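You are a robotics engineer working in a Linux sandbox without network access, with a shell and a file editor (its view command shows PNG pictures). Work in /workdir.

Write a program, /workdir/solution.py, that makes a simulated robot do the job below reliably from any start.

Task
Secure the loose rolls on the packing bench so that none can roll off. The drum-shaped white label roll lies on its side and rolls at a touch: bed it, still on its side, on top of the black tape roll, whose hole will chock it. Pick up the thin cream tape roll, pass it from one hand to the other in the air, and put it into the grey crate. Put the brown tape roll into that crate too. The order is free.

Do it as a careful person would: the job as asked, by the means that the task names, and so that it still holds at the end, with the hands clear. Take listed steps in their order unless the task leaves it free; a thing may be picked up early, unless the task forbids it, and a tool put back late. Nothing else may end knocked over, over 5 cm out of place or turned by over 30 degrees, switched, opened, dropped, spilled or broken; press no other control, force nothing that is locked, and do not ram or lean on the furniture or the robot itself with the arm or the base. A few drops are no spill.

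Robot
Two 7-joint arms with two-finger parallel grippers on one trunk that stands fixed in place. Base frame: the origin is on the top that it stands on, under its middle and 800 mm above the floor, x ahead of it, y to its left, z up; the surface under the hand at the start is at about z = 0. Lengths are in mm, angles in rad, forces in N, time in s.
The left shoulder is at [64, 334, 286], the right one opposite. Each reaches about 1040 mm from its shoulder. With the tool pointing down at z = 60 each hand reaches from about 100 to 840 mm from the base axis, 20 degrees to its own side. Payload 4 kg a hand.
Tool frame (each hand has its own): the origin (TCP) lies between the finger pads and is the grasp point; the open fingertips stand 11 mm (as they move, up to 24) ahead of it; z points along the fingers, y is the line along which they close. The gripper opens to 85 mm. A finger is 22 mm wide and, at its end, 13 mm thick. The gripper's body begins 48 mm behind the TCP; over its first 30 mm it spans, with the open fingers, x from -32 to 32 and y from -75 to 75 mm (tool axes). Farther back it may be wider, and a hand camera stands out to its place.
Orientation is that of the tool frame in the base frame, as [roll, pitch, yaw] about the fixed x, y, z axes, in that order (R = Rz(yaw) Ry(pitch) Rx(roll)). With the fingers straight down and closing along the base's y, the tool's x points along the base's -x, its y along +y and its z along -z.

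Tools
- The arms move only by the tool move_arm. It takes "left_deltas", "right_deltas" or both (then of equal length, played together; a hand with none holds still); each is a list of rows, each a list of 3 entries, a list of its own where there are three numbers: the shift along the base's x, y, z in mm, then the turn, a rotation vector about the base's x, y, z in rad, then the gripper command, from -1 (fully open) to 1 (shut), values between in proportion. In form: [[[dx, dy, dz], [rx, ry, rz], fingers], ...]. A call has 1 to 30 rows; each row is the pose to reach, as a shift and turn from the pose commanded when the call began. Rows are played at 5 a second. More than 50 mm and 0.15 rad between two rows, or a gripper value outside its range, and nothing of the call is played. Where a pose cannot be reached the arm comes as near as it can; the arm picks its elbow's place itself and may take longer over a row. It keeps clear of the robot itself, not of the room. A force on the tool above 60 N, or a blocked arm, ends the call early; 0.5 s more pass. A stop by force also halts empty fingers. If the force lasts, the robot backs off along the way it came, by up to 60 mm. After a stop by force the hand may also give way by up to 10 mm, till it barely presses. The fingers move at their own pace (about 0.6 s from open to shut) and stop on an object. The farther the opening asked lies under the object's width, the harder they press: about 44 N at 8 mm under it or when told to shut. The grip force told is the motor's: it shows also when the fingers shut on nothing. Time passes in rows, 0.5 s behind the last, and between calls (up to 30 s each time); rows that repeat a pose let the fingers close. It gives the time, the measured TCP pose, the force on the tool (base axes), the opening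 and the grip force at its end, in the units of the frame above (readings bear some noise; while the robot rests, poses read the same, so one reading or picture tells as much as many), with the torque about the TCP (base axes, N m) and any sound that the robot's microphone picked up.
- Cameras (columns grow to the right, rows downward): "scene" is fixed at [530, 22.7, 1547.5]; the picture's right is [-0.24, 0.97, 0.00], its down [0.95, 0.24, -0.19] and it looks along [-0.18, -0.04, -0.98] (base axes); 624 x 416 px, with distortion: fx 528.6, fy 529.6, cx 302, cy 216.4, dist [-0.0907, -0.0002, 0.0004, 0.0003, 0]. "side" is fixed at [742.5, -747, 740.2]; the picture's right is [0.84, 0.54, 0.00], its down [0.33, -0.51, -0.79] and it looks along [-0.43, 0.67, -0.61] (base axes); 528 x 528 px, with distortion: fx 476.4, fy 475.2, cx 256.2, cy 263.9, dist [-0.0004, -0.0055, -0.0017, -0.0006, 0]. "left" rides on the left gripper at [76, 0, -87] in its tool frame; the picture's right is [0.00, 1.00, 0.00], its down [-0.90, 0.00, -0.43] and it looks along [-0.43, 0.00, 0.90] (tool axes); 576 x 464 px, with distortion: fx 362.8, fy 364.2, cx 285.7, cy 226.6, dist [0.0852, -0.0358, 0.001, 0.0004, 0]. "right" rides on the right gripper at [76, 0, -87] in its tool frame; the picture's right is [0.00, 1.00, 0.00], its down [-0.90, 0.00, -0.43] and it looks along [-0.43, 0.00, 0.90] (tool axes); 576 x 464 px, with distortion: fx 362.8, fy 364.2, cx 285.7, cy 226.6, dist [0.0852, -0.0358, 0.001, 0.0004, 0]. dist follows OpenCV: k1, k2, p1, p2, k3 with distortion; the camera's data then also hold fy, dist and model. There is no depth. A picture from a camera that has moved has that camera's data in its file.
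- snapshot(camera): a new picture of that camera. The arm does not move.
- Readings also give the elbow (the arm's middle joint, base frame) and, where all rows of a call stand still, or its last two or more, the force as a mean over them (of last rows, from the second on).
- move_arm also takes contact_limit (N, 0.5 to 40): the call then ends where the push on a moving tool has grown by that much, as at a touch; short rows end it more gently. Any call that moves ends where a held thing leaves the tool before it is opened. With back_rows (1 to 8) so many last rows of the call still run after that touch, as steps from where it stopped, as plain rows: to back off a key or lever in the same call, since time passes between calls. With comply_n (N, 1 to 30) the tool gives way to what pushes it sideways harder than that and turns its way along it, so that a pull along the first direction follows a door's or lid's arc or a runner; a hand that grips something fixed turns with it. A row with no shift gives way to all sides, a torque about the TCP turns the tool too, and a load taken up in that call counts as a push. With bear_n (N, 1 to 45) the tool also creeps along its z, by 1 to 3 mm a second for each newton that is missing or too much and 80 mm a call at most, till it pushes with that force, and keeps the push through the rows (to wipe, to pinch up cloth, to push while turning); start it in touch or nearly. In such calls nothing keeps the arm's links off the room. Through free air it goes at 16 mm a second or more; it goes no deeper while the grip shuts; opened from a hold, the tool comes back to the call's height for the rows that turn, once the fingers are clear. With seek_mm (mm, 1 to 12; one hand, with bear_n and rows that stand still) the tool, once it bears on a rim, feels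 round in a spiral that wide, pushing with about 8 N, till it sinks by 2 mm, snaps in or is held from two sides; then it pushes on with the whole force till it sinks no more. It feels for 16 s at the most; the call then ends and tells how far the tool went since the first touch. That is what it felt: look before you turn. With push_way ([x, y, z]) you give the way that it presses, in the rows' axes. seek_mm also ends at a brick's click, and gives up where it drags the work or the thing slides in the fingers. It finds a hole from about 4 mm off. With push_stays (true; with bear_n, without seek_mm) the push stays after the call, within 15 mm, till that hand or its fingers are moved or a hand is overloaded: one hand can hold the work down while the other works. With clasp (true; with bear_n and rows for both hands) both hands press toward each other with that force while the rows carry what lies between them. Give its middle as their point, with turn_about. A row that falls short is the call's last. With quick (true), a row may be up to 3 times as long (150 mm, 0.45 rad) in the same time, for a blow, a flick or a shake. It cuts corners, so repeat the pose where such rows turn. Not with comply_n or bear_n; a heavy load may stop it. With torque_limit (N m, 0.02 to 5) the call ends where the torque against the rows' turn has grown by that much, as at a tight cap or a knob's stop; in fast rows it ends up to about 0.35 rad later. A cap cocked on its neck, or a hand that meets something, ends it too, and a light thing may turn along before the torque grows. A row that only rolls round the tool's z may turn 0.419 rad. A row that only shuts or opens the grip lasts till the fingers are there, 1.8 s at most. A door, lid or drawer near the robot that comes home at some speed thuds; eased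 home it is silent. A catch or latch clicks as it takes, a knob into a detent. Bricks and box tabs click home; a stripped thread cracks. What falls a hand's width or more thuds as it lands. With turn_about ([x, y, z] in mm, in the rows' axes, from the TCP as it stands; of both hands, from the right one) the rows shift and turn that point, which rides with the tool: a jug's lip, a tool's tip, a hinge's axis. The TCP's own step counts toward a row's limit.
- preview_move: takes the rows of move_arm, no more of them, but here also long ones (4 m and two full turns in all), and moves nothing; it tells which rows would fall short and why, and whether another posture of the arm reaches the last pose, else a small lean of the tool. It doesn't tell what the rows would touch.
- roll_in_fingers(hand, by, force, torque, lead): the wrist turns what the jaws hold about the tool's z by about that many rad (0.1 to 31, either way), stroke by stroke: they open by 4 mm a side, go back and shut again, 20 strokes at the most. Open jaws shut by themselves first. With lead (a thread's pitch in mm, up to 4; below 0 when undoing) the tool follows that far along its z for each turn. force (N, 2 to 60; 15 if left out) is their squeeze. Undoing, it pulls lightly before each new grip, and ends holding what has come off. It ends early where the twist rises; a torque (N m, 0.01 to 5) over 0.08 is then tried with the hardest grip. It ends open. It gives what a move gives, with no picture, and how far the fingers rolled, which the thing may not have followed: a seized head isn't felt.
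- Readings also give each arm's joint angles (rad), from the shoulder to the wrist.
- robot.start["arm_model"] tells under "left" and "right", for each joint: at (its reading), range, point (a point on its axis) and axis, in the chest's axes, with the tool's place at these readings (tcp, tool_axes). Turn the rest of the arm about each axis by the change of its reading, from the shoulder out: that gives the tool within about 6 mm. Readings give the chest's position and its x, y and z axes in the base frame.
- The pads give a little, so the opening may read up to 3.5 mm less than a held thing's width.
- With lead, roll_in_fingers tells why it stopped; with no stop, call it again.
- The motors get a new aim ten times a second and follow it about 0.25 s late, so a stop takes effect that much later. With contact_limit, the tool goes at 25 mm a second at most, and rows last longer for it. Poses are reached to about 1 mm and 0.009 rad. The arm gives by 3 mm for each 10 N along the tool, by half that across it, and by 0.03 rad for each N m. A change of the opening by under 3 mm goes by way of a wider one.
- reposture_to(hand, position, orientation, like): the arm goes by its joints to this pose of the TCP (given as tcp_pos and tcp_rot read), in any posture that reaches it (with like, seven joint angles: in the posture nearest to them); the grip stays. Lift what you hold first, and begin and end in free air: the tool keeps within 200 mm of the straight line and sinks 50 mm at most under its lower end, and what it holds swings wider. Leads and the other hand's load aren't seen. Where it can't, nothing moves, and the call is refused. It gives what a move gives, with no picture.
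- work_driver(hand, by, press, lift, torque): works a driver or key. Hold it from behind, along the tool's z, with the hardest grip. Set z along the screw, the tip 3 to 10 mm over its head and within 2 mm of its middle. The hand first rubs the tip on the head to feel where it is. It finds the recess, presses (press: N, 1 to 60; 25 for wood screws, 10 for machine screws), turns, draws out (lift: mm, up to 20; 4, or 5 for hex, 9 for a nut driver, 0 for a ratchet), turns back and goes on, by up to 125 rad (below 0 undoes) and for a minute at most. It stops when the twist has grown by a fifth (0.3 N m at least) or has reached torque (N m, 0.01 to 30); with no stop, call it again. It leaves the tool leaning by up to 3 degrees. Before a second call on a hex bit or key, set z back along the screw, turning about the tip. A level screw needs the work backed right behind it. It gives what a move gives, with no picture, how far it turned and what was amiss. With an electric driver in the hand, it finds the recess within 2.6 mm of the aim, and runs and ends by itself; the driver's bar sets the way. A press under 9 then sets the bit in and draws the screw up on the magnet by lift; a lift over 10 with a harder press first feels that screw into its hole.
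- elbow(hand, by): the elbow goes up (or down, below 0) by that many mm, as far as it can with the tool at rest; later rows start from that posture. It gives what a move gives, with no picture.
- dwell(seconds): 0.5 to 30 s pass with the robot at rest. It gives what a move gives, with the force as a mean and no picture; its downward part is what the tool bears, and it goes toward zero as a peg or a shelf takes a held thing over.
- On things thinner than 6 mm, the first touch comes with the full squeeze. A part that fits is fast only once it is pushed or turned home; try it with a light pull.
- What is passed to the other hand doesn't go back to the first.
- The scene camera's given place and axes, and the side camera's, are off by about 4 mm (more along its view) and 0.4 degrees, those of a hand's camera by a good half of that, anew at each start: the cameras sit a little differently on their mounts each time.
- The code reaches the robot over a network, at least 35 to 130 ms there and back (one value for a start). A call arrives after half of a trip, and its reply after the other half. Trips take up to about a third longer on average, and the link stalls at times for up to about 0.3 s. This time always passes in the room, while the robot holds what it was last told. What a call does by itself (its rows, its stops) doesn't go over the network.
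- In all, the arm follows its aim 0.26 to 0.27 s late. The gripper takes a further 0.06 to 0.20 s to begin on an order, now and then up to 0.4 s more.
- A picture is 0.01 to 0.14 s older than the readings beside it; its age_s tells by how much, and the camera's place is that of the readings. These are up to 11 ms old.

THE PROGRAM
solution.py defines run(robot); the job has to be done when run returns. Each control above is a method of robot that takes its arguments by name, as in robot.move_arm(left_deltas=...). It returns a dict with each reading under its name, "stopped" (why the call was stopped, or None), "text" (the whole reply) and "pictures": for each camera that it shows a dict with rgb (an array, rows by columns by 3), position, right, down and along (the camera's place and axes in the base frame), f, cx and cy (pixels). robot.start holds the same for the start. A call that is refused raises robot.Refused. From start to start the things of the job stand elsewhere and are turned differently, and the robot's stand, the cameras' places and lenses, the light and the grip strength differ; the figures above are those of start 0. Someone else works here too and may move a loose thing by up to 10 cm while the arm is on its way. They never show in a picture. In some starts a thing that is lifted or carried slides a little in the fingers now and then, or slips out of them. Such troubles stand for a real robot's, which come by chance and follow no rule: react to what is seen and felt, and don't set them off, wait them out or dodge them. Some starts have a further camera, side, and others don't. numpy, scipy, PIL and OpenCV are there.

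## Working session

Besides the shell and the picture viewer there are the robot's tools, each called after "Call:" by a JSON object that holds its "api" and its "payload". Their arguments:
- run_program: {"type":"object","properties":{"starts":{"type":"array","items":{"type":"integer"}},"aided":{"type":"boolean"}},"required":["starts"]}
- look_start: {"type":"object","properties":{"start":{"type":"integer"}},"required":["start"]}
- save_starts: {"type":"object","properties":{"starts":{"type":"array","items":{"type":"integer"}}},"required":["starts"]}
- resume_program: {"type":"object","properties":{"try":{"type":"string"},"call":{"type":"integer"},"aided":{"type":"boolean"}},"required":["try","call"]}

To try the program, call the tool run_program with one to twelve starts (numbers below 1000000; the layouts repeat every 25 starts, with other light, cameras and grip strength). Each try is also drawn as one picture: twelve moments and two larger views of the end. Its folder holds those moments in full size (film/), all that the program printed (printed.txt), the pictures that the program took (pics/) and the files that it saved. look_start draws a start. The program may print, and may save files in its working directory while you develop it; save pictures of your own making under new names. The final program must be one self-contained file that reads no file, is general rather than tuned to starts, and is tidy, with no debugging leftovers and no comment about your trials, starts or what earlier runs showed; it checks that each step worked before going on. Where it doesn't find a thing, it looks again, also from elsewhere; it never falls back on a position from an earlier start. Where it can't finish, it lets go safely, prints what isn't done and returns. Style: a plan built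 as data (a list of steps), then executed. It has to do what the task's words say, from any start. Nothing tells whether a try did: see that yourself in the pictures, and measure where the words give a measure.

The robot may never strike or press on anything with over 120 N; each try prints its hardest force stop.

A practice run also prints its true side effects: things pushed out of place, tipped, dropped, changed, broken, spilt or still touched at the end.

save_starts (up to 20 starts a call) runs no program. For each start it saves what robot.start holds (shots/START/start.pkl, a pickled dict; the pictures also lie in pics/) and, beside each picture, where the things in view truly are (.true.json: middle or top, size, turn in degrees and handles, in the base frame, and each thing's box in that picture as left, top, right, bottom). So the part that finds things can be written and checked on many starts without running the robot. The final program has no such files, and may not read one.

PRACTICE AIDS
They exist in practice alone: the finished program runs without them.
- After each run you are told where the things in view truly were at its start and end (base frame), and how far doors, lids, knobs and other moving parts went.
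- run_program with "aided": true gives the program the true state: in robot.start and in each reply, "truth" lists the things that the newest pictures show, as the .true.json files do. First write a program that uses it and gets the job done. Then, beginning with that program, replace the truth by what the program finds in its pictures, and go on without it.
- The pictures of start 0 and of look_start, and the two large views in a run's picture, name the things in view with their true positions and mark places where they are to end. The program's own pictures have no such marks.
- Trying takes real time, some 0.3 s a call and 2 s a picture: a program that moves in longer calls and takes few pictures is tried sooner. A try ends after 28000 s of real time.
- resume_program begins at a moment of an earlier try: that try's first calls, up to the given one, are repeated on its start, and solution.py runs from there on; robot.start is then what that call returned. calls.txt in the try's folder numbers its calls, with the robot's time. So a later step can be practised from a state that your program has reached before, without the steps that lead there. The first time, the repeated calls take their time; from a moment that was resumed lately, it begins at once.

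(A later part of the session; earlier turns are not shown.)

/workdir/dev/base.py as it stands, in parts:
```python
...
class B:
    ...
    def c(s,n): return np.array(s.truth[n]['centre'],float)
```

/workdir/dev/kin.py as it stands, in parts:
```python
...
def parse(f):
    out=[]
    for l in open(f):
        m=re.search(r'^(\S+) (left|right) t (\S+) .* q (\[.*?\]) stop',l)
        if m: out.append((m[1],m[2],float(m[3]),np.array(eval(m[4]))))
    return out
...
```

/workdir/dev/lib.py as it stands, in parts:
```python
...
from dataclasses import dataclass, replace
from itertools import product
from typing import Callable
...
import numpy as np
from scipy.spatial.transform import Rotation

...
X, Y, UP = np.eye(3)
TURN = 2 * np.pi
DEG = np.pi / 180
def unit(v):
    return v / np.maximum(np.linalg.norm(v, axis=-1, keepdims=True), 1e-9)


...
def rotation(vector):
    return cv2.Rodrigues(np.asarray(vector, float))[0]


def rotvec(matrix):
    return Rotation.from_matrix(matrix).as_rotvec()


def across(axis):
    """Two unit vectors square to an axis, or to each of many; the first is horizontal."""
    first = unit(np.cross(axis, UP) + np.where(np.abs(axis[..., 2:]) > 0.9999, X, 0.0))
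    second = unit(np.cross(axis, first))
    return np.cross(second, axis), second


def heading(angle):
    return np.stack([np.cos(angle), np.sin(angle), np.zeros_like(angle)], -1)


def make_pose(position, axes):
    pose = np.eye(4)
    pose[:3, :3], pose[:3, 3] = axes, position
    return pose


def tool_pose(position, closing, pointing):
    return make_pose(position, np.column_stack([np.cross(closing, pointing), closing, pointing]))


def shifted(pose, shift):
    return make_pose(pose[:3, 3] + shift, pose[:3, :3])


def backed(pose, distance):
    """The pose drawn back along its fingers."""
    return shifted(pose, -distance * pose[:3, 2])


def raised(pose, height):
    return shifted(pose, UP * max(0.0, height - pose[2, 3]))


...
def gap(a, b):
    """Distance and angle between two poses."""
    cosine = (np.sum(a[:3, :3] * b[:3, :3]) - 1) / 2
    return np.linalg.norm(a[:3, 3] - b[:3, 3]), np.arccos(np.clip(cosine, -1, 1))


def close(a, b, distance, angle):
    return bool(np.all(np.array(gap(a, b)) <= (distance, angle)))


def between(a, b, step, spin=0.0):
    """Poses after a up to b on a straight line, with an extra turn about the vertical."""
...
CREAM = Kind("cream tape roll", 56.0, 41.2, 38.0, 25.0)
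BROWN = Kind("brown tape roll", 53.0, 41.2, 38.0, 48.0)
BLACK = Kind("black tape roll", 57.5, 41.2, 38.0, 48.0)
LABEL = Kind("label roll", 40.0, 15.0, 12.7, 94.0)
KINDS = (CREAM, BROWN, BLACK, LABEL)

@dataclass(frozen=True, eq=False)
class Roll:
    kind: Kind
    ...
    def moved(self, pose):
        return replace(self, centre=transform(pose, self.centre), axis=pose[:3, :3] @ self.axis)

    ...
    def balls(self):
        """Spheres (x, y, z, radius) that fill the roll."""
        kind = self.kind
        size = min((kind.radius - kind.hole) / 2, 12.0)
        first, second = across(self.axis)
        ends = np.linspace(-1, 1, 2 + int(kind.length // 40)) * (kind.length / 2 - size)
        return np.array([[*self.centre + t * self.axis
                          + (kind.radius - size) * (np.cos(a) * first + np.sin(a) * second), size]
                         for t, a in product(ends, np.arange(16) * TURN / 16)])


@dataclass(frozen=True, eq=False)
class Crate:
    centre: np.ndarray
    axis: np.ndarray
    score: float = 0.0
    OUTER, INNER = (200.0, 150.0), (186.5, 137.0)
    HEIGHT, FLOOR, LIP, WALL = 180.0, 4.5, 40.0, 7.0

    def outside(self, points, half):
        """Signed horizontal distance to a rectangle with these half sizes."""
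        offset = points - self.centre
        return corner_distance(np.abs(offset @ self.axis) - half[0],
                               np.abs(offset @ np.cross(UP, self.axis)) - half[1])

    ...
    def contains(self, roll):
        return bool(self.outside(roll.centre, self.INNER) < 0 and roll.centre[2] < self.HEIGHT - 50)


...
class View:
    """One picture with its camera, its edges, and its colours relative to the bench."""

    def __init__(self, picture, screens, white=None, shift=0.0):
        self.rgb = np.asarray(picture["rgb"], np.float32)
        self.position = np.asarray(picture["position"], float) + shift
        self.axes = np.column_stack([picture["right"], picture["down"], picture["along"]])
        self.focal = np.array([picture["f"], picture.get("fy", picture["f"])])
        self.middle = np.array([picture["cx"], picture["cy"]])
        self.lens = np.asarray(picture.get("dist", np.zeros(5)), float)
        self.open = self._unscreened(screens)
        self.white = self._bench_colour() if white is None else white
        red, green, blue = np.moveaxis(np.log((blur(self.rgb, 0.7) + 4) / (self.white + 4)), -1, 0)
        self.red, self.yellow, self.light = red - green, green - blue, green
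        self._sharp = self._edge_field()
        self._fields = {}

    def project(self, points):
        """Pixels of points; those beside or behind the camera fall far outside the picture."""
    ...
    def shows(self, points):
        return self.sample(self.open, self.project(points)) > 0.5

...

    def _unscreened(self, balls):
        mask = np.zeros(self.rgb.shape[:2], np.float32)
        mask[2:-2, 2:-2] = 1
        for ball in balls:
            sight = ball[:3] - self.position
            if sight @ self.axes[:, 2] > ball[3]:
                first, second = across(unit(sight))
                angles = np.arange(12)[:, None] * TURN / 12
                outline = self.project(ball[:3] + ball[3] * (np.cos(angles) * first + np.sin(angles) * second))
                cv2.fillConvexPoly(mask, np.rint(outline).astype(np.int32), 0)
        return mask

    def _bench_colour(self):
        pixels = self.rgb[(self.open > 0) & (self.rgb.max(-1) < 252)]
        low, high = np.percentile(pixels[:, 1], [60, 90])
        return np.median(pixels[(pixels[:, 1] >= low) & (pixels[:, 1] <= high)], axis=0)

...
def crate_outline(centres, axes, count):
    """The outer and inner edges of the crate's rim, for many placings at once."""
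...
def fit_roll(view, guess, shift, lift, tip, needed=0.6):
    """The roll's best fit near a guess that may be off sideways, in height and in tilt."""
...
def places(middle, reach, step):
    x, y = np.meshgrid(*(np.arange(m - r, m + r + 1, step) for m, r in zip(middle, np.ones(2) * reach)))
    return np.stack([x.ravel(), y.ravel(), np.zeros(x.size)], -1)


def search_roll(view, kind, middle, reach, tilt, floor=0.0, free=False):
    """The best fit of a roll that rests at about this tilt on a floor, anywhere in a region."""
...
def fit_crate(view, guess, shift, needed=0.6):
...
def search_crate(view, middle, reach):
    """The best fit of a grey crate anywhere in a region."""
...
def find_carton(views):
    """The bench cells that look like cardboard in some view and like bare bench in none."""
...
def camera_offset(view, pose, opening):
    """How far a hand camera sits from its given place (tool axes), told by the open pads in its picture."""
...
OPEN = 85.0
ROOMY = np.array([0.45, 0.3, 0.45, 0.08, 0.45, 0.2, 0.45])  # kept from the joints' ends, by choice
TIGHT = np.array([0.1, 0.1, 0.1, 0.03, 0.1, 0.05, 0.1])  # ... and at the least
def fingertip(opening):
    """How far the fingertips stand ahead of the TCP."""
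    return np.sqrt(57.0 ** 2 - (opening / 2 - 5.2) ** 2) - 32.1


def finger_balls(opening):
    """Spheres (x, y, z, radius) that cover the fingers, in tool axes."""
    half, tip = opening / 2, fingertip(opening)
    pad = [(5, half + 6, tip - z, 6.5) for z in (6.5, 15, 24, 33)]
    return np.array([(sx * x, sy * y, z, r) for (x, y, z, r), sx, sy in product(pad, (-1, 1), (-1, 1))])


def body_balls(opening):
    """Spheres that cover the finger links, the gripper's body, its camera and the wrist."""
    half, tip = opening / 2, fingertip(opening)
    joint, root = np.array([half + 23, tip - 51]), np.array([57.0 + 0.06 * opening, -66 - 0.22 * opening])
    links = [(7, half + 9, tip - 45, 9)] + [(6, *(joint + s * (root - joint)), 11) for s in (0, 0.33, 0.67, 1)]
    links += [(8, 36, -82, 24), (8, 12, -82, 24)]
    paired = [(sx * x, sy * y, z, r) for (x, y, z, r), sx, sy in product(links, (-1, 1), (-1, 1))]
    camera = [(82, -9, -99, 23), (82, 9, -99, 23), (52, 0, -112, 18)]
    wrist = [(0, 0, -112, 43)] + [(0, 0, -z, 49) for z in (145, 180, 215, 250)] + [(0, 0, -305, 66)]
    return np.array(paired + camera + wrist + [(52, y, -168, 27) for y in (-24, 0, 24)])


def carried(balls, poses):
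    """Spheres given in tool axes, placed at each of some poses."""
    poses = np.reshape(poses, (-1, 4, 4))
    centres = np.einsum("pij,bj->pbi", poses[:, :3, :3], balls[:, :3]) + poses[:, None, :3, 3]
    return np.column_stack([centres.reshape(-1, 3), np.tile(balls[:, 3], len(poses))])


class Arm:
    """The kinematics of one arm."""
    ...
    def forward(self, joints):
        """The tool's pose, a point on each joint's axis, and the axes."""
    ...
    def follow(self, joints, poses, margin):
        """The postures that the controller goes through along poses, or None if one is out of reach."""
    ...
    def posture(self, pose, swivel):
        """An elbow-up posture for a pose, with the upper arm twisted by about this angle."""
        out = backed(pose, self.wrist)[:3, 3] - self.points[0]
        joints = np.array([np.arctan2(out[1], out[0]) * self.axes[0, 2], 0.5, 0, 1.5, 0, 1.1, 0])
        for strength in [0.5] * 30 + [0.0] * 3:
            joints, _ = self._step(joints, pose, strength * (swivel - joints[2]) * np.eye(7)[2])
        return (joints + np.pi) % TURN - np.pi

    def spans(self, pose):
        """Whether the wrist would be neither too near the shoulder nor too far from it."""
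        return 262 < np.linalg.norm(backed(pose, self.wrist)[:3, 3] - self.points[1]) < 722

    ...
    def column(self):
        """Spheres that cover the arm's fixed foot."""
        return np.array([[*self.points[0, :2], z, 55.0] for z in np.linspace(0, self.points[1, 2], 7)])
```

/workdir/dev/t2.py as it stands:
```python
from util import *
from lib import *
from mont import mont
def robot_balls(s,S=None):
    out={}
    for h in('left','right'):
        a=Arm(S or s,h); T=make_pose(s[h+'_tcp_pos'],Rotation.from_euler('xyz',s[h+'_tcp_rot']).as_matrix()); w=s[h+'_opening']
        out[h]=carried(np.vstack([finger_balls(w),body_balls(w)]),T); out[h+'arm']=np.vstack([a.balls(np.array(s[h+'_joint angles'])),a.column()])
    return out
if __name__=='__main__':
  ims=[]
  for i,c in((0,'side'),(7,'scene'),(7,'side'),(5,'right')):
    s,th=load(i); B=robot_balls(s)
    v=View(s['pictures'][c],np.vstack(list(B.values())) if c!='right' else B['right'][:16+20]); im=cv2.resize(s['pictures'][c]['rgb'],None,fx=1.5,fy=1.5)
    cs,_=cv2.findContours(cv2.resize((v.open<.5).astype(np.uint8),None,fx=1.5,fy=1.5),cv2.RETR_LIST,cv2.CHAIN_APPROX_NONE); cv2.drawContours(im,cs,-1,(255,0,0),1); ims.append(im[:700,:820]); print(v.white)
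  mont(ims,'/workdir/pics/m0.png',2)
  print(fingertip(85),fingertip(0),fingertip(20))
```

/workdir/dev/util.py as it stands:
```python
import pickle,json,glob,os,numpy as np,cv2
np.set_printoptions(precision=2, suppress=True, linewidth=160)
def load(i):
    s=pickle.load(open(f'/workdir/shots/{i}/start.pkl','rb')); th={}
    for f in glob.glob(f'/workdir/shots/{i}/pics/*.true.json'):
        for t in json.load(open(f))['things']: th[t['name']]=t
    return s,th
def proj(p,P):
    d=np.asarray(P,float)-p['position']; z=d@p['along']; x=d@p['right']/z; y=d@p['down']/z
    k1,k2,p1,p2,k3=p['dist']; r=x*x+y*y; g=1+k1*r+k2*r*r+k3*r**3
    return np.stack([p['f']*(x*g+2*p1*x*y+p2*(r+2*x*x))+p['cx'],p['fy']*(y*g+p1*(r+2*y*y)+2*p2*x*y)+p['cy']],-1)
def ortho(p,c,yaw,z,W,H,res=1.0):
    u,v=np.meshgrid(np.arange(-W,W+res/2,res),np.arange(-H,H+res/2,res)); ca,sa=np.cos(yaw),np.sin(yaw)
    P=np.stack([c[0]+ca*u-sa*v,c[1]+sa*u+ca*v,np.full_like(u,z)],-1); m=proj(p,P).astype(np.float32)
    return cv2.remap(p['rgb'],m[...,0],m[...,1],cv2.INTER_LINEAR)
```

View /workdir/pics/m0.png

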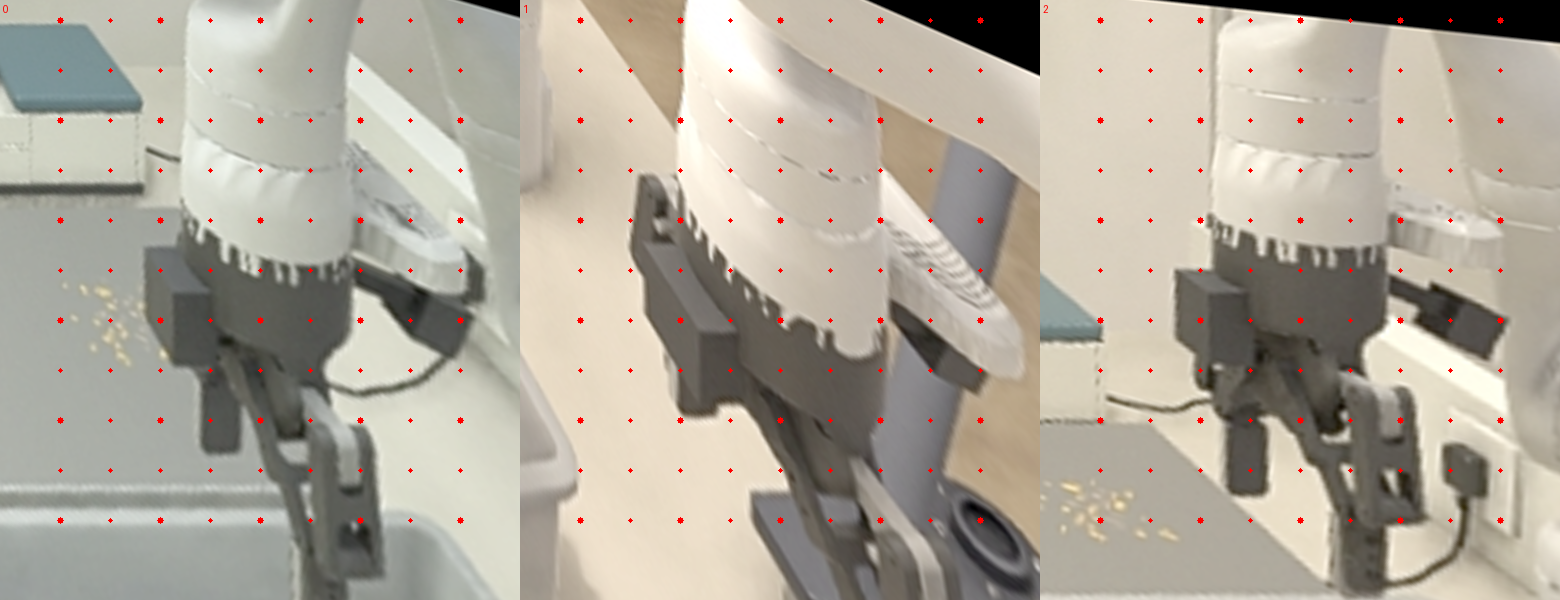

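```bash
cd /workdir/dev; python3 - <<'E'
s=open('p3_arm.py').read()
old=s[s.index("    camera = [(82"):s.index("def carried")]
new='''    mounted = [(83, y, -100, 21) for y in (-6, 6)] + [(52, 0, -115, 16)] + [(55, y, -152, 23) for y in (-26, 0, 26)]
    mounted += [(-39, y, z, 17) for y, z in product((-10, 10), (-94, -112))]
    wrist = [(0, 0, -z, 43) for z in (112, 140, 170, 200, 230, 260)] + [(0, 0, -305, 60)]
    return np.array(paired + mounted + wrist)


'''
open('p3_arm.py','w').write(s.replace(old,new))
E
cat p1_geometry.py p2_vision.py p3_arm.py > lib.py; cat > t3.py <<'E'
from t2 import *
import time,sys
N={CREAM:'masking tape',BROWN:'parcel tape roll',BLACK:'duct tape',LABEL:'label roll'}
for i in range(int(sys.argv[1]),int(sys.argv[2])):
    s,th=load(i); B=robot_balls(s); line=''
    for c in('scene','right'):
        t0=time.time()
        if c=='scene': v=View(s['pictures'][c],np.vstack(list(B.values())))
        else:
            T=make_pose(s[c+'_tcp_pos'],Rotation.from_euler('xyz',s[c+'_tcp_rot']).as_matrix()); o,_=camera_offset(View(s['pictures'][c],[]),T,85.)
            v=View(s['pictures'][c],B[c][:56]+[0,0,0,3],shift=T[:3,:3]@o)
        line=f'{i:2d} {c[:2]}'
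        for k in KINDS:
            r=search_roll(v,k,[450,-150],[400,450],np.pi/2 if k is LABEL else 0); t=th[N[k]]; vis=v.shows(np.array(t['centre'])+50*heading(np.arange(12)*TURN/12)).mean()
            if r is None: line+=f' | none            v{vis:.1f}'; continue
            e=np.linalg.norm((r.centre-t['centre'])[:2]); line+=f' | {r.score:.2f} e{e:5.1f} v{vis:.1f}'
            if k is LABEL: line+=f" y{(np.degrees(np.arctan2(r.axis[1],r.axis[0]))-t['yaw']+90)%180-90:5.1f}"
        if c=='scene':
            r=search_crate(v,[450,0],[400,450]); t=th['weighing tote']
            line+=f" | {r.score:.2f} e{np.linalg.norm((r.centre-t['centre'])[:2]):5.1f} y{(np.degrees(np.arctan2(r.axis[1],r.axis[0]))-t['yaw']+90)%180-90:5.1f}" if r else ' none'
        print(line,f'{time.time()-t0:.0f}s',flush=True)
E
export OMP_NUM_THREADS=1; python3 t3.py 0 10 > a.txt & python3 t3.py 10 20 > b.txt; wait; cat a.txt b.txt
```

```text
 0 sc | 0.50 e 14.5 v1.0 | 0.38 e  5.6 v1.0 | 0.46 e  7.4 v1.0 | 0.37 e 15.6 v1.0 y -0.9 | 0.47 e  8.9 y -0.4 13s
 0 ri | 0.43 e  1.4 v1.0 | 0.48 e  1.1 v1.0 | 0.51 e  1.5 v1.0 | 0.40 e  1.4 v0.8 y -0.6 8s
 1 sc | 0.50 e  9.2 v1.0 | 0.41 e  7.2 v1.0 | 0.47 e  6.6 v1.0 | 0.32 e582.5 v1.0 y  9.5 | 0.53 e  7.0 y  0.1 12s
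 1 ri | 0.45 e  3.0 v1.0 | 0.50 e  3.3 v1.0 | 0.53 e  2.0 v1.0 | 0.42 e  3.0 v0.6 y  0.9 6s
 2 sc | 0.50 e  9.5 v1.0 | 0.36 e 10.0 v1.0 | 0.46 e 11.0 v1.0 | 0.37 e  5.4 v1.0 y  0.8 | 0.47 e 10.3 y  0.0 13s
 2 ri | 0.51 e  1.9 v1.0 | 0.46 e  4.8 v1.0 | 0.50 e  1.4 v1.0 | 0.44 e  1.2 v1.0 y -0.4 10s
 3 sc | 0.50 e  9.4 v1.0 | 0.38 e  9.0 v1.0 | 0.46 e  8.7 v1.0 | 0.41 e 14.8 v1.0 y  0.1 | 0.56 e  7.1 y  0.1 14s
 3 ri | 0.47 e  1.2 v1.0 | 0.48 e  2.0 v1.0 | 0.49 e  0.1 v1.0 | 0.42 e  1.6 v1.0 y -0.3 9s
 4 sc | 0.48 e  6.8 v1.0 | 0.40 e  2.0 v1.0 | 0.45 e  0.2 v1.0 | 0.40 e 29.2 v1.0 y -0.5 | 0.43 e  2.1 y -0.1 14s
 4 ri | 0.48 e  0.9 v1.0 | 0.48 e  3.3 v1.0 | 0.48 e  0.7 v1.0 | 0.55 e  1.0 v1.0 y -0.2 11s
 5 sc | 0.50 e  7.9 v0.6 | 0.03 e440.5 v1.0 | 0.43 e  7.0 v1.0 | 0.45 e  8.0 v0.6 y  1.2 | 0.43 e  5.3 y  0.2 14s
 5 ri | 0.47 e  1.8 v1.0 | 0.49 e  1.7 v1.0 | 0.51 e  1.0 v1.0 | 0.54 e  1.4 v0.6 y  0.3 10s
 6 sc | 0.54 e  5.5 v1.0 | 0.03 e390.2 v1.0 | 0.09 e474.8 v1.0 | 0.51 e  9.2 v1.0 y -0.1 | 0.51 e  4.5 y  0.2 14s
 6 ri | 0.47 e  2.6 v1.0 | 0.47 e  2.1 v1.0 | 0.50 e  2.1 v1.0 | 0.46 e  2.0 v1.0 y -0.4 11s
 7 sc | 0.49 e  9.3 v1.0 | 0.46 e  9.9 v1.0 | 0.46 e  8.7 v1.0 | 0.37 e 12.5 v1.0 y -0.0 | 0.49 e  8.2 y -0.2 12s
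 7 ri | 0.49 e  1.1 v1.0 | 0.46 e  3.8 v1.0 | 0.47 e  2.2 v1.0 | 0.59 e  1.3 v1.0 y  0.2 9s
 8 sc | 0.48 e 19.0 v1.0 | 0.40 e 17.0 v1.0 | 0.45 e 17.3 v1.0 | 0.51 e 29.1 v1.0 y  0.4 | 0.48 e 14.3 y -0.2 14s
 8 ri | 0.51 e  1.3 v0.9 | 0.47 e  1.7 v1.0 | 0.51 e  1.1 v0.6 | 0.13 e562.9 v0.0 y 27.4 6s
 9 sc | 0.50 e 10.6 v1.0 | 0.41 e  8.7 v1.0 | 0.46 e  6.9 v1.0 | 0.38 e 11.9 v1.0 y -1.0 | 0.52 e  6.8 y -0.8 11s
 9 ri | 0.46 e  1.6 v1.0 | 0.47 e  4.1 v1.0 | 0.52 e  1.4 v1.0 | 0.43 e  0.5 v1.0 y -0.7 8s
10 sc | 0.50 e  5.0 v1.0 | 0.41 e  5.8 v1.0 | 0.46 e  3.6 v1.0 | 0.37 e  6.6 v1.0 y  0.3 | 0.46 e 13.8 y  0.3 13s
10 ri | 0.47 e  1.3 v0.8 | 0.49 e  0.7 v0.9 | 0.52 e  0.4 v1.0 | 0.15 e473.7 v0.0 y 42.9 8s
11 sc | 0.49 e 10.0 v1.0 | 0.38 e  8.6 v1.0 | 0.44 e  7.8 v1.0 | 0.44 e 31.5 v0.9 y -2.3 | 0.44 e  8.4 y -0.2 11s
11 ri | 0.45 e  1.1 v1.0 | 0.49 e  1.1 v1.0 | 0.50 e  1.8 v1.0 | 0.56 e  2.3 v1.0 y  0.2 9s
12 sc | 0.49 e 13.0 v1.0 | 0.38 e 13.8 v1.0 | 0.33 e 17.7 v0.6 | 0.47 e 11.4 v1.0 y -0.2 | 0.49 e 13.7 y  0.1 11s
12 ri | 0.48 e  1.1 v1.0 | 0.48 e  2.6 v1.0 | 0.51 e  1.1 v1.0 | 0.45 e  0.2 v1.0 y -0.4 9s
13 sc | 0.49 e  8.7 v1.0 | 0.44 e  5.2 v1.0 | 0.43 e  7.0 v1.0 | 0.41 e 13.7 v1.0 y -3.6 | 0.48 e  7.9 y -0.3 13s
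13 ri | 0.49 e  2.4 v1.0 | 0.48 e  0.3 v1.0 | 0.50 e  2.7 v1.0 | 0.44 e  3.6 v0.4 y  0.1 8s
14 sc | 0.51 e  8.3 v1.0 | 0.40 e  7.8 v1.0 | 0.44 e  8.3 v1.0 | 0.25 e627.7 v1.0 y 49.5 | 0.47 e 11.2 y -0.7 14s
14 ri | 0.49 e  1.8 v1.0 | 0.50 e  1.5 v1.0 | 0.49 e  0.4 v1.0 | 0.56 e  1.1 v1.0 y -0.7 10s
15 sc | 0.50 e 13.4 v1.0 | 0.45 e 12.8 v1.0 | 0.47 e 11.2 v1.0 | 0.38 e 13.6 v1.0 y  0.1 | 0.44 e 10.8 y  0.4 13s
15 ri | 0.47 e  1.4 v1.0 | 0.48 e  2.7 v1.0 | 0.52 e  1.9 v1.0 | 0.52 e  2.1 v1.0 y -0.6 11s
16 sc | 0.39 e 21.1 v0.8 | 0.34 e 12.9 v1.0 | 0.29 e 17.8 v0.3 | 0.48 e 15.2 v1.0 y  0.2 | 0.53 e 14.9 y -0.5 13s
16 ri | 0.49 e  2.5 v1.0 | 0.42 e  3.3 v1.0 | 0.46 e  1.3 v1.0 | 0.56 e  1.5 v1.0 y -0.3 10s
17 sc | 0.52 e  9.8 v1.0 | 0.39 e  7.8 v1.0 | 0.41 e  8.6 v1.0 | 0.50 e  8.9 v1.0 y -0.9 | 0.39 e  6.1 y  0.2 12s
17 ri | 0.47 e  2.1 v1.0 | 0.48 e  3.6 v1.0 | 0.49 e  2.7 v1.0 | 0.56 e  2.8 v1.0 y -0.4 10s
18 sc | 0.50 e  7.7 v1.0 | 0.40 e  9.1 v1.0 | 0.45 e  6.1 v1.0 | 0.35 e  6.9 v1.0 y  0.8 | 0.46 e  3.0 y -0.1 12s
18 ri | 0.46 e  1.0 v1.0 | 0.50 e  1.8 v1.0 | 0.50 e  1.7 v1.0 | 0.43 e  1.3 v1.0 y  0.1 9s
19 sc | 0.52 e 15.2 v1.0 | 0.42 e 13.8 v1.0 | 0.45 e 12.5 v1.0 | 0.41 e 24.1 v1.0 y -0.3 | 0.51 e 11.7 y -0.1 11s
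19 ri | 0.44 e  2.3 v1.0 | 0.47 e  0.6 v1.0 | 0.52 e  1.0 v1.0 | 0.18 e230.8 v0.2 y-40.2 6s
```

```bash
cd /workdir/dev; python3 - <<'E'
s=open('p2_vision.py').read()
s=s.replace('''    def __init__(self, picture, screens, white=None, shift=0.0):''','''    def __init__(self, picture, balls, rolls=(), white=None, shift=0.0):''')
s=s.replace("self.open = self._unscreened(screens)","self.open = self._unscreened(balls, rolls)")
old=s[s.index("    def _unscreened"):s.index("    def _bench_colour")]
new='''    def _unscreened(self, balls, rolls):
        """1 where the picture is not covered by these spheres and rolls."""
        covers = [circle(ball[:3], unit(ball[:3] - self.position), ball[3], 12)
                  for ball in balls if (ball[:3] - self.position) @ self.axes[:, 2] > ball[3]]
        covers += [np.concatenate([circle(roll.centre + end * (roll.kind.length / 2 + 1.5) * roll.axis,
                                          roll.axis, roll.kind.radius + 2, 24) for end in (-1, 1)])
                   for roll in rolls]
        mask = np.zeros(self.rgb.shape[:2], np.float32)
        mask[2:-2, 2:-2] = 1
        for points in covers:
            cv2.fillConvexPoly(mask, cv2.convexHull(np.rint(self.project(points)).astype(np.int32)), 0)
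        return mask

'''
s=s.replace(old,new)
open('p2_vision.py','w').write(s)
s=open('p1_geometry.py').read()
s=s.replace('''def make_pose(position, axes):''','''def circle(centre, axis, radius, count):
    first, second = across(axis)
    angles = np.arange(count)[:, None] * TURN / count
    return centre + radius * (np.cos(angles) * first + np.sin(angles) * second)


def aligning(a, b):
    """The least rotation that takes unit vector a to unit vector b."""
    normal = np.cross(a, b)
    axis = unit(normal) if np.linalg.norm(normal) > 1e-6 else across(a)[0]
    return rotation(axis * np.arctan2(np.linalg.norm(normal), a @ b))


def make_pose(position, axes):''')
old=s[s.index("        first, second = across(self.axis)\n        ends"):s.index("@dataclass(frozen=True, eq=False)\nclass Crate")]
new='''        ends = np.linspace(-1, 1, 2 + int(kind.length // 40)) * (kind.length / 2 - size)
        centres = np.concatenate([circle(self.centre + t * self.axis, self.axis, kind.radius - size, 20)
                                  for t in ends])
        return np.column_stack([centres, np.full(len(centres), size)])

    def motion_to(self, other):
        """The least rigid motion that takes this roll to the other's place."""
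        turn = aligning(self.axis, other.axis * np.sign(self.axis @ other.axis + 1e-9))
        return make_pose(other.centre - turn @ self.centre, turn)

    def near(self, other, distance, angle):
        return bool(np.linalg.norm(self.centre - other.centre) <= distance
                    and abs(self.axis @ other.axis) >= np.cos(angle))


'''
s=s.replace(old,new)
open('p1_geometry.py','w').write(s)
E
cat > p4_cell.py <<'E'
# ---------------------------------------------------------------------------- moving


class Setback(Exception):
    """Something went wrong that a fresh look and another try may mend."""


class Hand:
    """One arm with its gripper and camera, and what it holds (in tool axes)."""

    def __init__(self, start, side):
        self.side, self.arm = side, Arm(start, side)
        outward = np.sign(self.arm.points[0, 1])
        self.home = tool_pose([400, 400 * outward, 500], X * outward, -UP)
        self.asked, self.load, self.width = OPEN, None, 0.0
        self.camera_offset, self.white = np.zeros(3), None
        self.read(start)

    def read(self, reply):
        axes = Rotation.from_euler("xyz", reply[f"{self.side}_tcp_rot"]).as_matrix()
        self.pose = make_pose(reply[f"{self.side}_tcp_pos"], axes)
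        self.joints = np.array(reply[f"{self.side}_joint angles"], float)
        self.opening = float(reply[f"{self.side}_opening"])

    def shape(self, opening):
        """Spheres that cover the hand and its load, in tool axes."""
        return np.vstack([finger_balls(opening), body_balls(opening)] + ([self.load.balls()] if self.load else []))

    def balls(self):
        """Spheres that cover the hand and the whole arm as they stand."""
        hand = carried(np.vstack([finger_balls(self.opening), body_balls(self.opening)]), self.pose)
        return np.vstack([hand, self.arm.balls(self.joints), self.arm.column()])


@dataclass(eq=False)
class Option:
    """A pose to travel to, with the poses that the hand must be able to go through from there."""
    cost: float
    hand: Hand
    poses: list
    opening: float


class Mover:
    """Plans and plays moves that keep clear of what is known."""
    CRUISE, HIGH, MARGIN = 290.0, 440.0, 15.0
    MAST = np.array([[*point, 60.0] for point in np.linspace([0, 0, 0], [-120, 0, 900], 16)])

    def __init__(self, robot):
        self.robot = robot
        self.hands = self.left, self.right = Hand(robot.start, "left"), Hand(robot.start, "right")
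        self.rolls, self.crate, self.carton = {}, None, None
        self.last_place = {}

    def other(self, hand):
        return self.left if hand is self.right else self.right

    def holder(self, kind):
        return next((hand for hand in self.hands if hand.load and hand.load.kind is kind), None)

    def floor(self, point):
        return Crate.FLOOR if self.crate and self.crate.outside(point, Crate.INNER) < 0 else 0.0

    def clearance(self, hand, balls, poses=np.eye(4), skip=()):
        """For each pose, the least distance from these spheres to the things and to the rest of the robot."""
        placed = carried(balls, poses)
        points = placed[:, :3]
        robot = np.vstack([self.other(hand).balls(), self.MAST])
        distance = (cdist(points, robot[:, :3]) - robot[:, 3]).min(1)
        for solid in [self.crate, self.carton] + [roll for kind, roll in self.rolls.items() if kind not in skip]:
            if solid:
                distance = np.minimum(distance, solid.distance(points))
        return (distance - placed[:, 3]).reshape(-1, len(balls)).min(1)

    def take(self, reply):
        """Takes in the readings of a reply; a held roll that has left the fingers is a setback."""
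        for hand in self.hands:
            hand.read(reply)
        for hand in self.hands:
            if hand.load and hand.opening < hand.width - 7:
                roll, hand.load = hand.load.moved(hand.pose), None
                self.last_place[roll.kind] = roll.centre
                raise Setback(f"the {roll.kind.name} slipped out of the {hand.side} hand")
        return reply

    def play(self, hand, poses, **limits):
        """Moves through poses; tells whether a touch or a stop ended it early."""
        for first in range(0, len(poses), 26):
            part, start = poses[first:first + 26], hand.pose
            rows = [[(pose[:3, 3] - start[:3, 3]).tolist(), rotvec(pose[:3, :3] @ start[:3, :3].T).tolist(),
                     1 - 2 * hand.asked / OPEN] for pose in part]
            if self.take(self.robot.move_arm(**{f"{hand.side}_deltas": rows}, **limits))["stopped"]:
                return True
            if not close(hand.pose, part[-1], 8, 4 * DEG):
                raise Setback(f"the {hand.side} arm fell short")
        return False

    def move(self, hand, pose, step=30.0):
        if self.play(hand, between(hand.pose, pose, step)):
            raise Setback(f"the {hand.side} arm was stopped")

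    def feel(self, hand, pose, force):
        """Moves slowly until a touch; tells whether there was one."""
        return self.play(hand, between(hand.pose, pose, 4.0), contact_limit=force)

    def set_fingers(self, hand, opening):
        hand.asked = float(np.clip(opening, 0, OPEN))
        self.play(hand, [hand.pose])

    def choose(self, options, purpose):
        """Travels to the cheapest option that can be reached, and returns it."""
        options = [option for option in options if all(map(option.hand.arm.spans, option.poses))]
        ways = ((0, ROOMY, self._by_line), (14, ROOMY, self._by_joints),
                (22, TIGHT, self._by_line), (36, TIGHT, self._by_joints))
        trials = sorted(product(options, ways), key=lambda trial: trial[0].cost + trial[1][0])
        for option, (_, margin, planner) in trials[:400]:
            route = planner(option, margin)
            if route:
                self._travel(option, route)
                return option
        raise Setback(f"no clear way to {purpose}")

    def _travel(self, option, route):
        hand = option.hand
        for leg in route:
            if isinstance(leg, tuple):
                pose, joints = leg
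                reply = self.robot.reposture_to(
                    hand=hand.side, position=pose[:3, 3].tolist(), like=joints.tolist(),
                    orientation=Rotation.from_matrix(pose[:3, :3]).as_euler("xyz").tolist())
                stopped = self.take(reply)["stopped"]
            else:
                stopped = self.play(hand, leg)
            if stopped:
                raise Setback(f"the {hand.side} arm was stopped on its way")
        if not hand.load and abs(hand.asked - option.opening) > 1:
            self.set_fingers(hand, option.opening)

    def _legs(self, hand, corners, spin=0.0):
        """Straight legs through corners; the extra turn is made on the longest."""
        pairs = [(a, b) for a, b in zip(corners, corners[1:]) if not close(a, b, 0.5, 0.005)]
        longest = max(pairs, key=lambda pair: gap(*pair)[::-1], default=None)
        return [between(*pair, 30.0 if hand.load else 42.0, spin * (pair is longest)) for pair in pairs]

    def _free(self, hand, poses, postures=()):
        """Whether hand, load and arm keep their distance on the way, as far as its ends allow."""
        room = self.clearance(hand, hand.shape(hand.opening), np.array(poses))
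        if room.min() < min(self.MARGIN, room[0] - 1, max(room[-1] - 1, 2)):
            return False
        links = [hand.arm.balls(joints) for joints in postures[::2]]
        return not links or (self.clearance(hand, np.vstack(links))[0] > 0 and np.vstack(links)[:, 2].min() > 170)

    def _onward(self, option, joints, margin):
        poses = sum(self._legs(option.hand, option.poses), [])
        postures = option.hand.arm.follow(joints, poses, margin)
        return postures is not None and all(
            self.clearance(option.hand, option.hand.arm.balls(joints))[0] > 0 for joints in postures[-1:])

    def _by_line(self, option, margin):
        hand, goal = option.hand, option.poses[0]
        start = hand.pose
        present = np.minimum(hand.joints - hand.arm.range[:, 0], hand.arm.range[:, 1] - hand.joints)
        yaw = rotvec(goal[:3, :3] @ start[:3, :3].T)[2]
        spins = [0.0] + [-TURN * np.sign(yaw)] * bool(abs(yaw) > 0.6)
        for spin, height in product(spins, (0, self.CRUISE, self.HIGH)):
            legs = self._legs(hand, [start, raised(start, height), raised(goal, height), goal], spin)
            poses = [start] + sum(legs, [])
            if self._free(hand, poses):
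                postures = hand.arm.follow(hand.joints, poses, np.minimum(margin, present - 0.02))
                if postures is None:
                    continue
                if (self._free(hand, poses, postures) and self._onward(option, postures[-1], margin)
                        and self._previewed(hand, poses + sum(self._legs(hand, option.poses), []))):
                    return legs or [[goal]]
        return None

    def _by_joints(self, option, margin):
        hand, goal = option.hand, option.poses[0]
        for height, swivel in product((self.CRUISE + 60, self.HIGH), (0.0, 0.7, -0.7)):
            before, after = raised(hand.pose, height), raised(goal, height)
            up, down = self._legs(hand, [hand.pose, before]), self._legs(hand, [after, goal])
            arrival = hand.arm.posture(after, swivel)
            rising = hand.arm.follow(hand.joints, [hand.pose] + sum(up, []), -TIGHT)
            sinking = hand.arm.follow(arrival, [after] + sum(down, []), margin)
            if rising and sinking and self._onward(option, sinking[-1], margin):
                postures = rising + list(np.linspace(rising[-1], arrival, 30)) + sinking
                if self._free(hand, [hand.arm.forward(joints)[0] for joints in postures], postures):
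                    return up + [(after, arrival)] + down
        return None

    def _previewed(self, hand, poses):
        """Whether the robot itself finds these poses within reach."""
        rows, turn = [], np.zeros(3)
        for index in np.unique(np.linspace(0, len(poses) - 1, 30).astype(int)):
            plain = rotvec(poses[index][:3, :3] @ hand.pose[:3, :3].T)
            turn = min((plain + k * TURN * unit(plain) for k in (0, -1, 1)), key=lambda v: np.linalg.norm(v - turn))
            rows.append([(poses[index][:3, 3] - hand.pose[:3, 3]).tolist(), turn.tolist(), 1 - 2 * hand.asked / OPEN])
        try:
            return "fall short" not in self.robot.preview_move(**{f"{hand.side}_deltas": rows})["text"]
        except self.robot.Refused:
            return False

    def park(self, hand):
        if not close(hand.pose, hand.home, 10, 5 * DEG):
            self.choose([Option(0, hand, [hand.home], OPEN)], "the rest pose")


E
cat > p5_look.py <<'E'
# ---------------------------------------------------------------------------- looking

FOUND = 0.3  # least score of a fit that is believed
BENCH = np.array([450.0, 0.0]), np.array([420.0, 700.0])  # middle and half sizes of the region searched


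def rest_tilt(kind):
    return np.pi / 2 if kind is LABEL else 0.0


def best(fits):
    return max((fit for fit in fits if fit), key=lambda fit: fit.score, default=None)


class Observer(Mover):
    """Keeps what is known about the rolls, the crate and the carton up to date."""

    def picture(self, camera):
        return self.robot.snapshot(camera=camera)["pictures"][camera]

    def view(self, hand, picture=None, screens=None):
        """A hand camera's view, less what its fingers and these rolls (by default its load) cover."""
        if screens is None:
            screens = [hand.load.moved(hand.pose)] if hand.load else []
        fingers = np.vstack([finger_balls(hand.opening), body_balls(hand.opening)[:20]]) + [0, 0, 0, 3]
        return View(picture or self.picture(hand.side), carried(fingers, hand.pose), screens, hand.white,
                    hand.pose[:3, :3] @ hand.camera_offset)

    def scene(self):
        return View(self.picture("scene"), np.vstack([hand.balls() for hand in self.hands] + [self.MAST]))

    def calibrate(self, hand, picture):
        offset, score = camera_offset(View(picture, []), hand.pose, OPEN)
        if score > FOUND:
            hand.camera_offset = offset
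        return score > FOUND

    def resting(self, roll):
        """The roll laid exactly on its floor, if it very nearly lies so."""
        for axis in (UP, unit(roll.axis * [1, 1, 0])):
            level = replace(roll, axis=axis)
            height = self.floor(roll.centre) + level.drop
            if abs(axis @ roll.axis) > np.cos(4 * DEG) and abs(roll.centre[2] - height) < 8:
                return replace(level, centre=np.append(roll.centre[:2], height))
        return roll

    def spot(self, view, kind, middle, reach, thorough=False):
        """The roll in a view, lying as usual or, if need be, in any other way."""
        usual = rest_tilt(kind)
        fit = search_roll(view, kind, middle, reach, usual)
        if fit:
            free = fit_roll(view, fit, 3.0, 5.0, 5 * DEG)
            fit = free if free.score > fit.score + 0.03 else fit
        if thorough and not (fit and fit.score > FOUND + 0.1):
            others = [(np.pi / 2 - usual, 0.0), (usual, 28.0), (usual, 48.0)]
            others += [(tilt * DEG, 0.0) for tilt in (20, 45, 70)]
            fit = best([fit] + [search_roll(view, kind, middle, reach, tilt, floor, free=True)
                                for tilt, floor in others])
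        return self.resting(fit) if fit and fit.score > FOUND and not self.clashes(fit) else None

    def clashes(self, roll):
        """Whether the fit lies in the bench, in the crate's wall or in the carton."""
        balls = roll.balls()
        solids = [solid.distance(balls[:, :3]).min() - balls[0, 3] for solid in (self.crate,) if solid]
        return min(solids + [roll.centre[2] - roll.drop]) < -12

    def refresh(self, view, skip=()):
        """Corrects the places of the crate and of the rolls that this view shows well."""
        if self.crate and view.shows(crate_outline(self.crate.centre[None], self.crate.axis[None], 10)[0]).mean() > 0.4:
            fit = fit_crate(view, self.crate, 3.0, needed=0.4)
            if fit.score < FOUND:
                fit = search_crate(view, self.crate.centre[:2], 130)
            if fit and fit.score > FOUND:
                self.crate = replace(fit, centre=fit.centre * [1, 1, 0])
        for kind, roll in list(self.rolls.items()):
            if kind not in skip and view.shows(roll.balls()[:, :3]).mean() > 0.8:
                fit = fit_roll(view, roll, 3.0, 2.0, 0.0)
                if fit.score < FOUND:
                    fit = self.spot(view, kind, roll.centre[:2], 120)
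                if fit:
                    self.rolls[kind] = self.resting(fit)

    def lookouts(self, hand, target, distance, ahead=-17 * DEG):
        """Poses from which the hand's camera sees a point from above, at this angle from the tool's z."""
        seen = np.array([76 + distance * np.sin(ahead), 0, distance * np.cos(ahead) - 87])
        outward = unit(np.cross(target - hand.arm.points[0], UP))
        for yaw, lean in product(np.arange(0, TURN, 30 * DEG), (0, 20, -20, 40)):
            axes = rotation(lean * DEG * outward) @ tool_pose(UP, heading(yaw), -UP)[:3, :3]
            pose = make_pose(target - axes @ seen, axes)
            yield Option(0.5 * abs(lean) + 4 * gap(pose, hand.pose)[1], hand, [pose],
                         hand.opening if hand.load else OPEN)

    def look_at(self, target, distance):
        """A view of a place from an empty hand, the nearer one by choice."""
        free = sorted((hand for hand in self.hands if not hand.load),
                      key=lambda hand: np.linalg.norm(hand.arm.points[0] - target))
        for hand in free:
            if not self.other(hand).load:
                self.park(self.other(hand))
            try:
                self.choose(self.lookouts(hand, target, distance), "a lookout")
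            except Setback:
                continue
            return self.view(hand)
        return None

    def sweep(self, hints):
        """Views of these places, then of the whole bench."""
        spots = [(x, y) for y in (-250, 150, 550, -600) for x in (300, 650)]
        for place in list(hints) + spots:
            view = self.look_at(np.array([place[0], place[1], 0.0]), 600.0)
            if view:
                yield view

    def find_crate(self):
        hint = search_crate(self.scene(), *BENCH)
        for view in self.sweep([hint.centre] if hint else []):
            fit = search_crate(view, *BENCH)
            if fit and fit.score > FOUND:
                self.crate = replace(fit, centre=fit.centre * [1, 1, 0])
                return
        raise Setback("the crate was not found")

    def find(self, kind):
        """The roll's place, searched for from several sides if it is not known."""
        def hints():
            if kind in self.last_place:
                yield self.last_place[kind]
            for hand in self.hands:
                if not hand.load:
                    self.park(hand)
            fit = self.spot(self.scene(), kind, *BENCH, thorough=True)
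            if fit:
                yield fit.centre

        if kind not in self.rolls:
            self.take(self.robot.dwell(seconds=2))
            for view in self.sweep(hints()):
                fit = self.spot(view, kind, *BENCH, thorough=True)
                if fit:
                    self.rolls[kind] = fit
                    self.refresh(view, skip=[kind])
                    break
            else:
                raise Setback(f"the {kind.name} was not found")
        return self.rolls[kind]

    def forget(self, kind):
        if kind in self.rolls:
            self.last_place[kind] = self.rolls.pop(kind).centre

    def sight(self, hand, roll, needed=0.6):
        """A close look at a roll that is expected here; it is a setback if it is elsewhere or gone."""
        view = self.view(hand)
        self.refresh(view, skip=[roll.kind])
        level = self.resting(roll) is not roll
        fit = self.resting(fit_roll(view, roll, 3.0, 3.0, 0.0 if level else 4 * DEG, needed))
        fit = best([fit, self.spot(view, roll.kind, roll.centre[:2], 120, thorough=fit.score < FOUND)])
        if fit.score < FOUND:
            self.forget(roll.kind)
            raise Setback(f"the {roll.kind.name} is not where it was seen")
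        self.rolls[roll.kind] = fit
        if not fit.near(roll, 10, 8 * DEG):
            raise Setback(f"the {roll.kind.name} has moved")
        return fit

    def in_air(self, view, roll):
        """A held roll's fit, which may have slid in the fingers; None if it is not seen."""
        fit = fit_roll(view, roll, 2.5, 2.5, 3 * DEG, needed=0.35)
        if fit.score < FOUND + 0.1:
            fit = best([fit, fit_roll(view, roll, 7.0, 7.0, 9 * DEG, needed=0.35)])
        return fit if fit.score > FOUND else None

    def check_load(self, hand, picture=None):
        """Measures how the load lies in the fingers."""
        fit = self.in_air(self.view(hand, picture, screens=[]), hand.load.moved(hand.pose))
        if fit:
            hand.load = fit.moved(np.linalg.inv(hand.pose))


E
sed -i 's/for place in list(hints) + spots:/for place in chain(hints, spots):/' p5_look.py
sed -i 's/^from itertools import product/from itertools import chain, product/; s/^from scipy.spatial.transform import Rotation/from scipy.spatial.distance import cdist\nfrom scipy.spatial.transform import Rotation/' p1_geometry.py
cat > p6_job.py <<'E'
# ---------------------------------------------------------------------------- handling

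HOVER = 105.0  # distance from a grip at which the first close look is taken
CHOCK = 13.0  # the label roll is longer than the hole is wide: set off by this much, one end sinks into it


@dataclass(eq=False)
class Grip:
    """Where to close on a roll, how wide it is there, and how deep the fingers reach past it."""
    cost: float
    pose: np.ndarray
    width: float
    depth: float

    @property
    def opening(self):
        return min(self.width + 26, OPEN)


def wall_grips(roll):
    """One finger in the hole and one outside, from either face."""
    kind = roll.kind
    inner = np.sqrt(kind.hole ** 2 - 11 ** 2)
    width = kind.radius - inner
    for face, lean, side in product((1, -1), (0, 14, -14, 28, -28), (1, -1)):
        depth = min(kind.length - 2.5, 32) - 11 * abs(np.sin(lean * DEG))
        for out in circle(0, roll.axis, 1, 24):
            pointing = rotation(lean * DEG * out) @ (-face * roll.axis)
            tips = roll.centre + (inner + width / 2) * out + face * (kind.length / 2 - depth) * roll.axis
            pose = tool_pose(tips - fingertip(width) * pointing, side * out, pointing)
            yield Grip(0.9 * abs(lean), pose, width, depth + 0.2 * abs(lean))


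def face_grips(roll):
    """A finger on each face of a tape roll, across its rim."""
    kind = roll.kind
    for out, side in product(circle(0, roll.axis, 1, 24), (1, -1)):
        tips = roll.centre + (kind.radius - 28) * out
        yield Grip(30, tool_pose(tips + fingertip(kind.length) * out, side * roll.axis, -out), kind.length, 28)


def girth_grips(roll):
    """Across the full diameter."""
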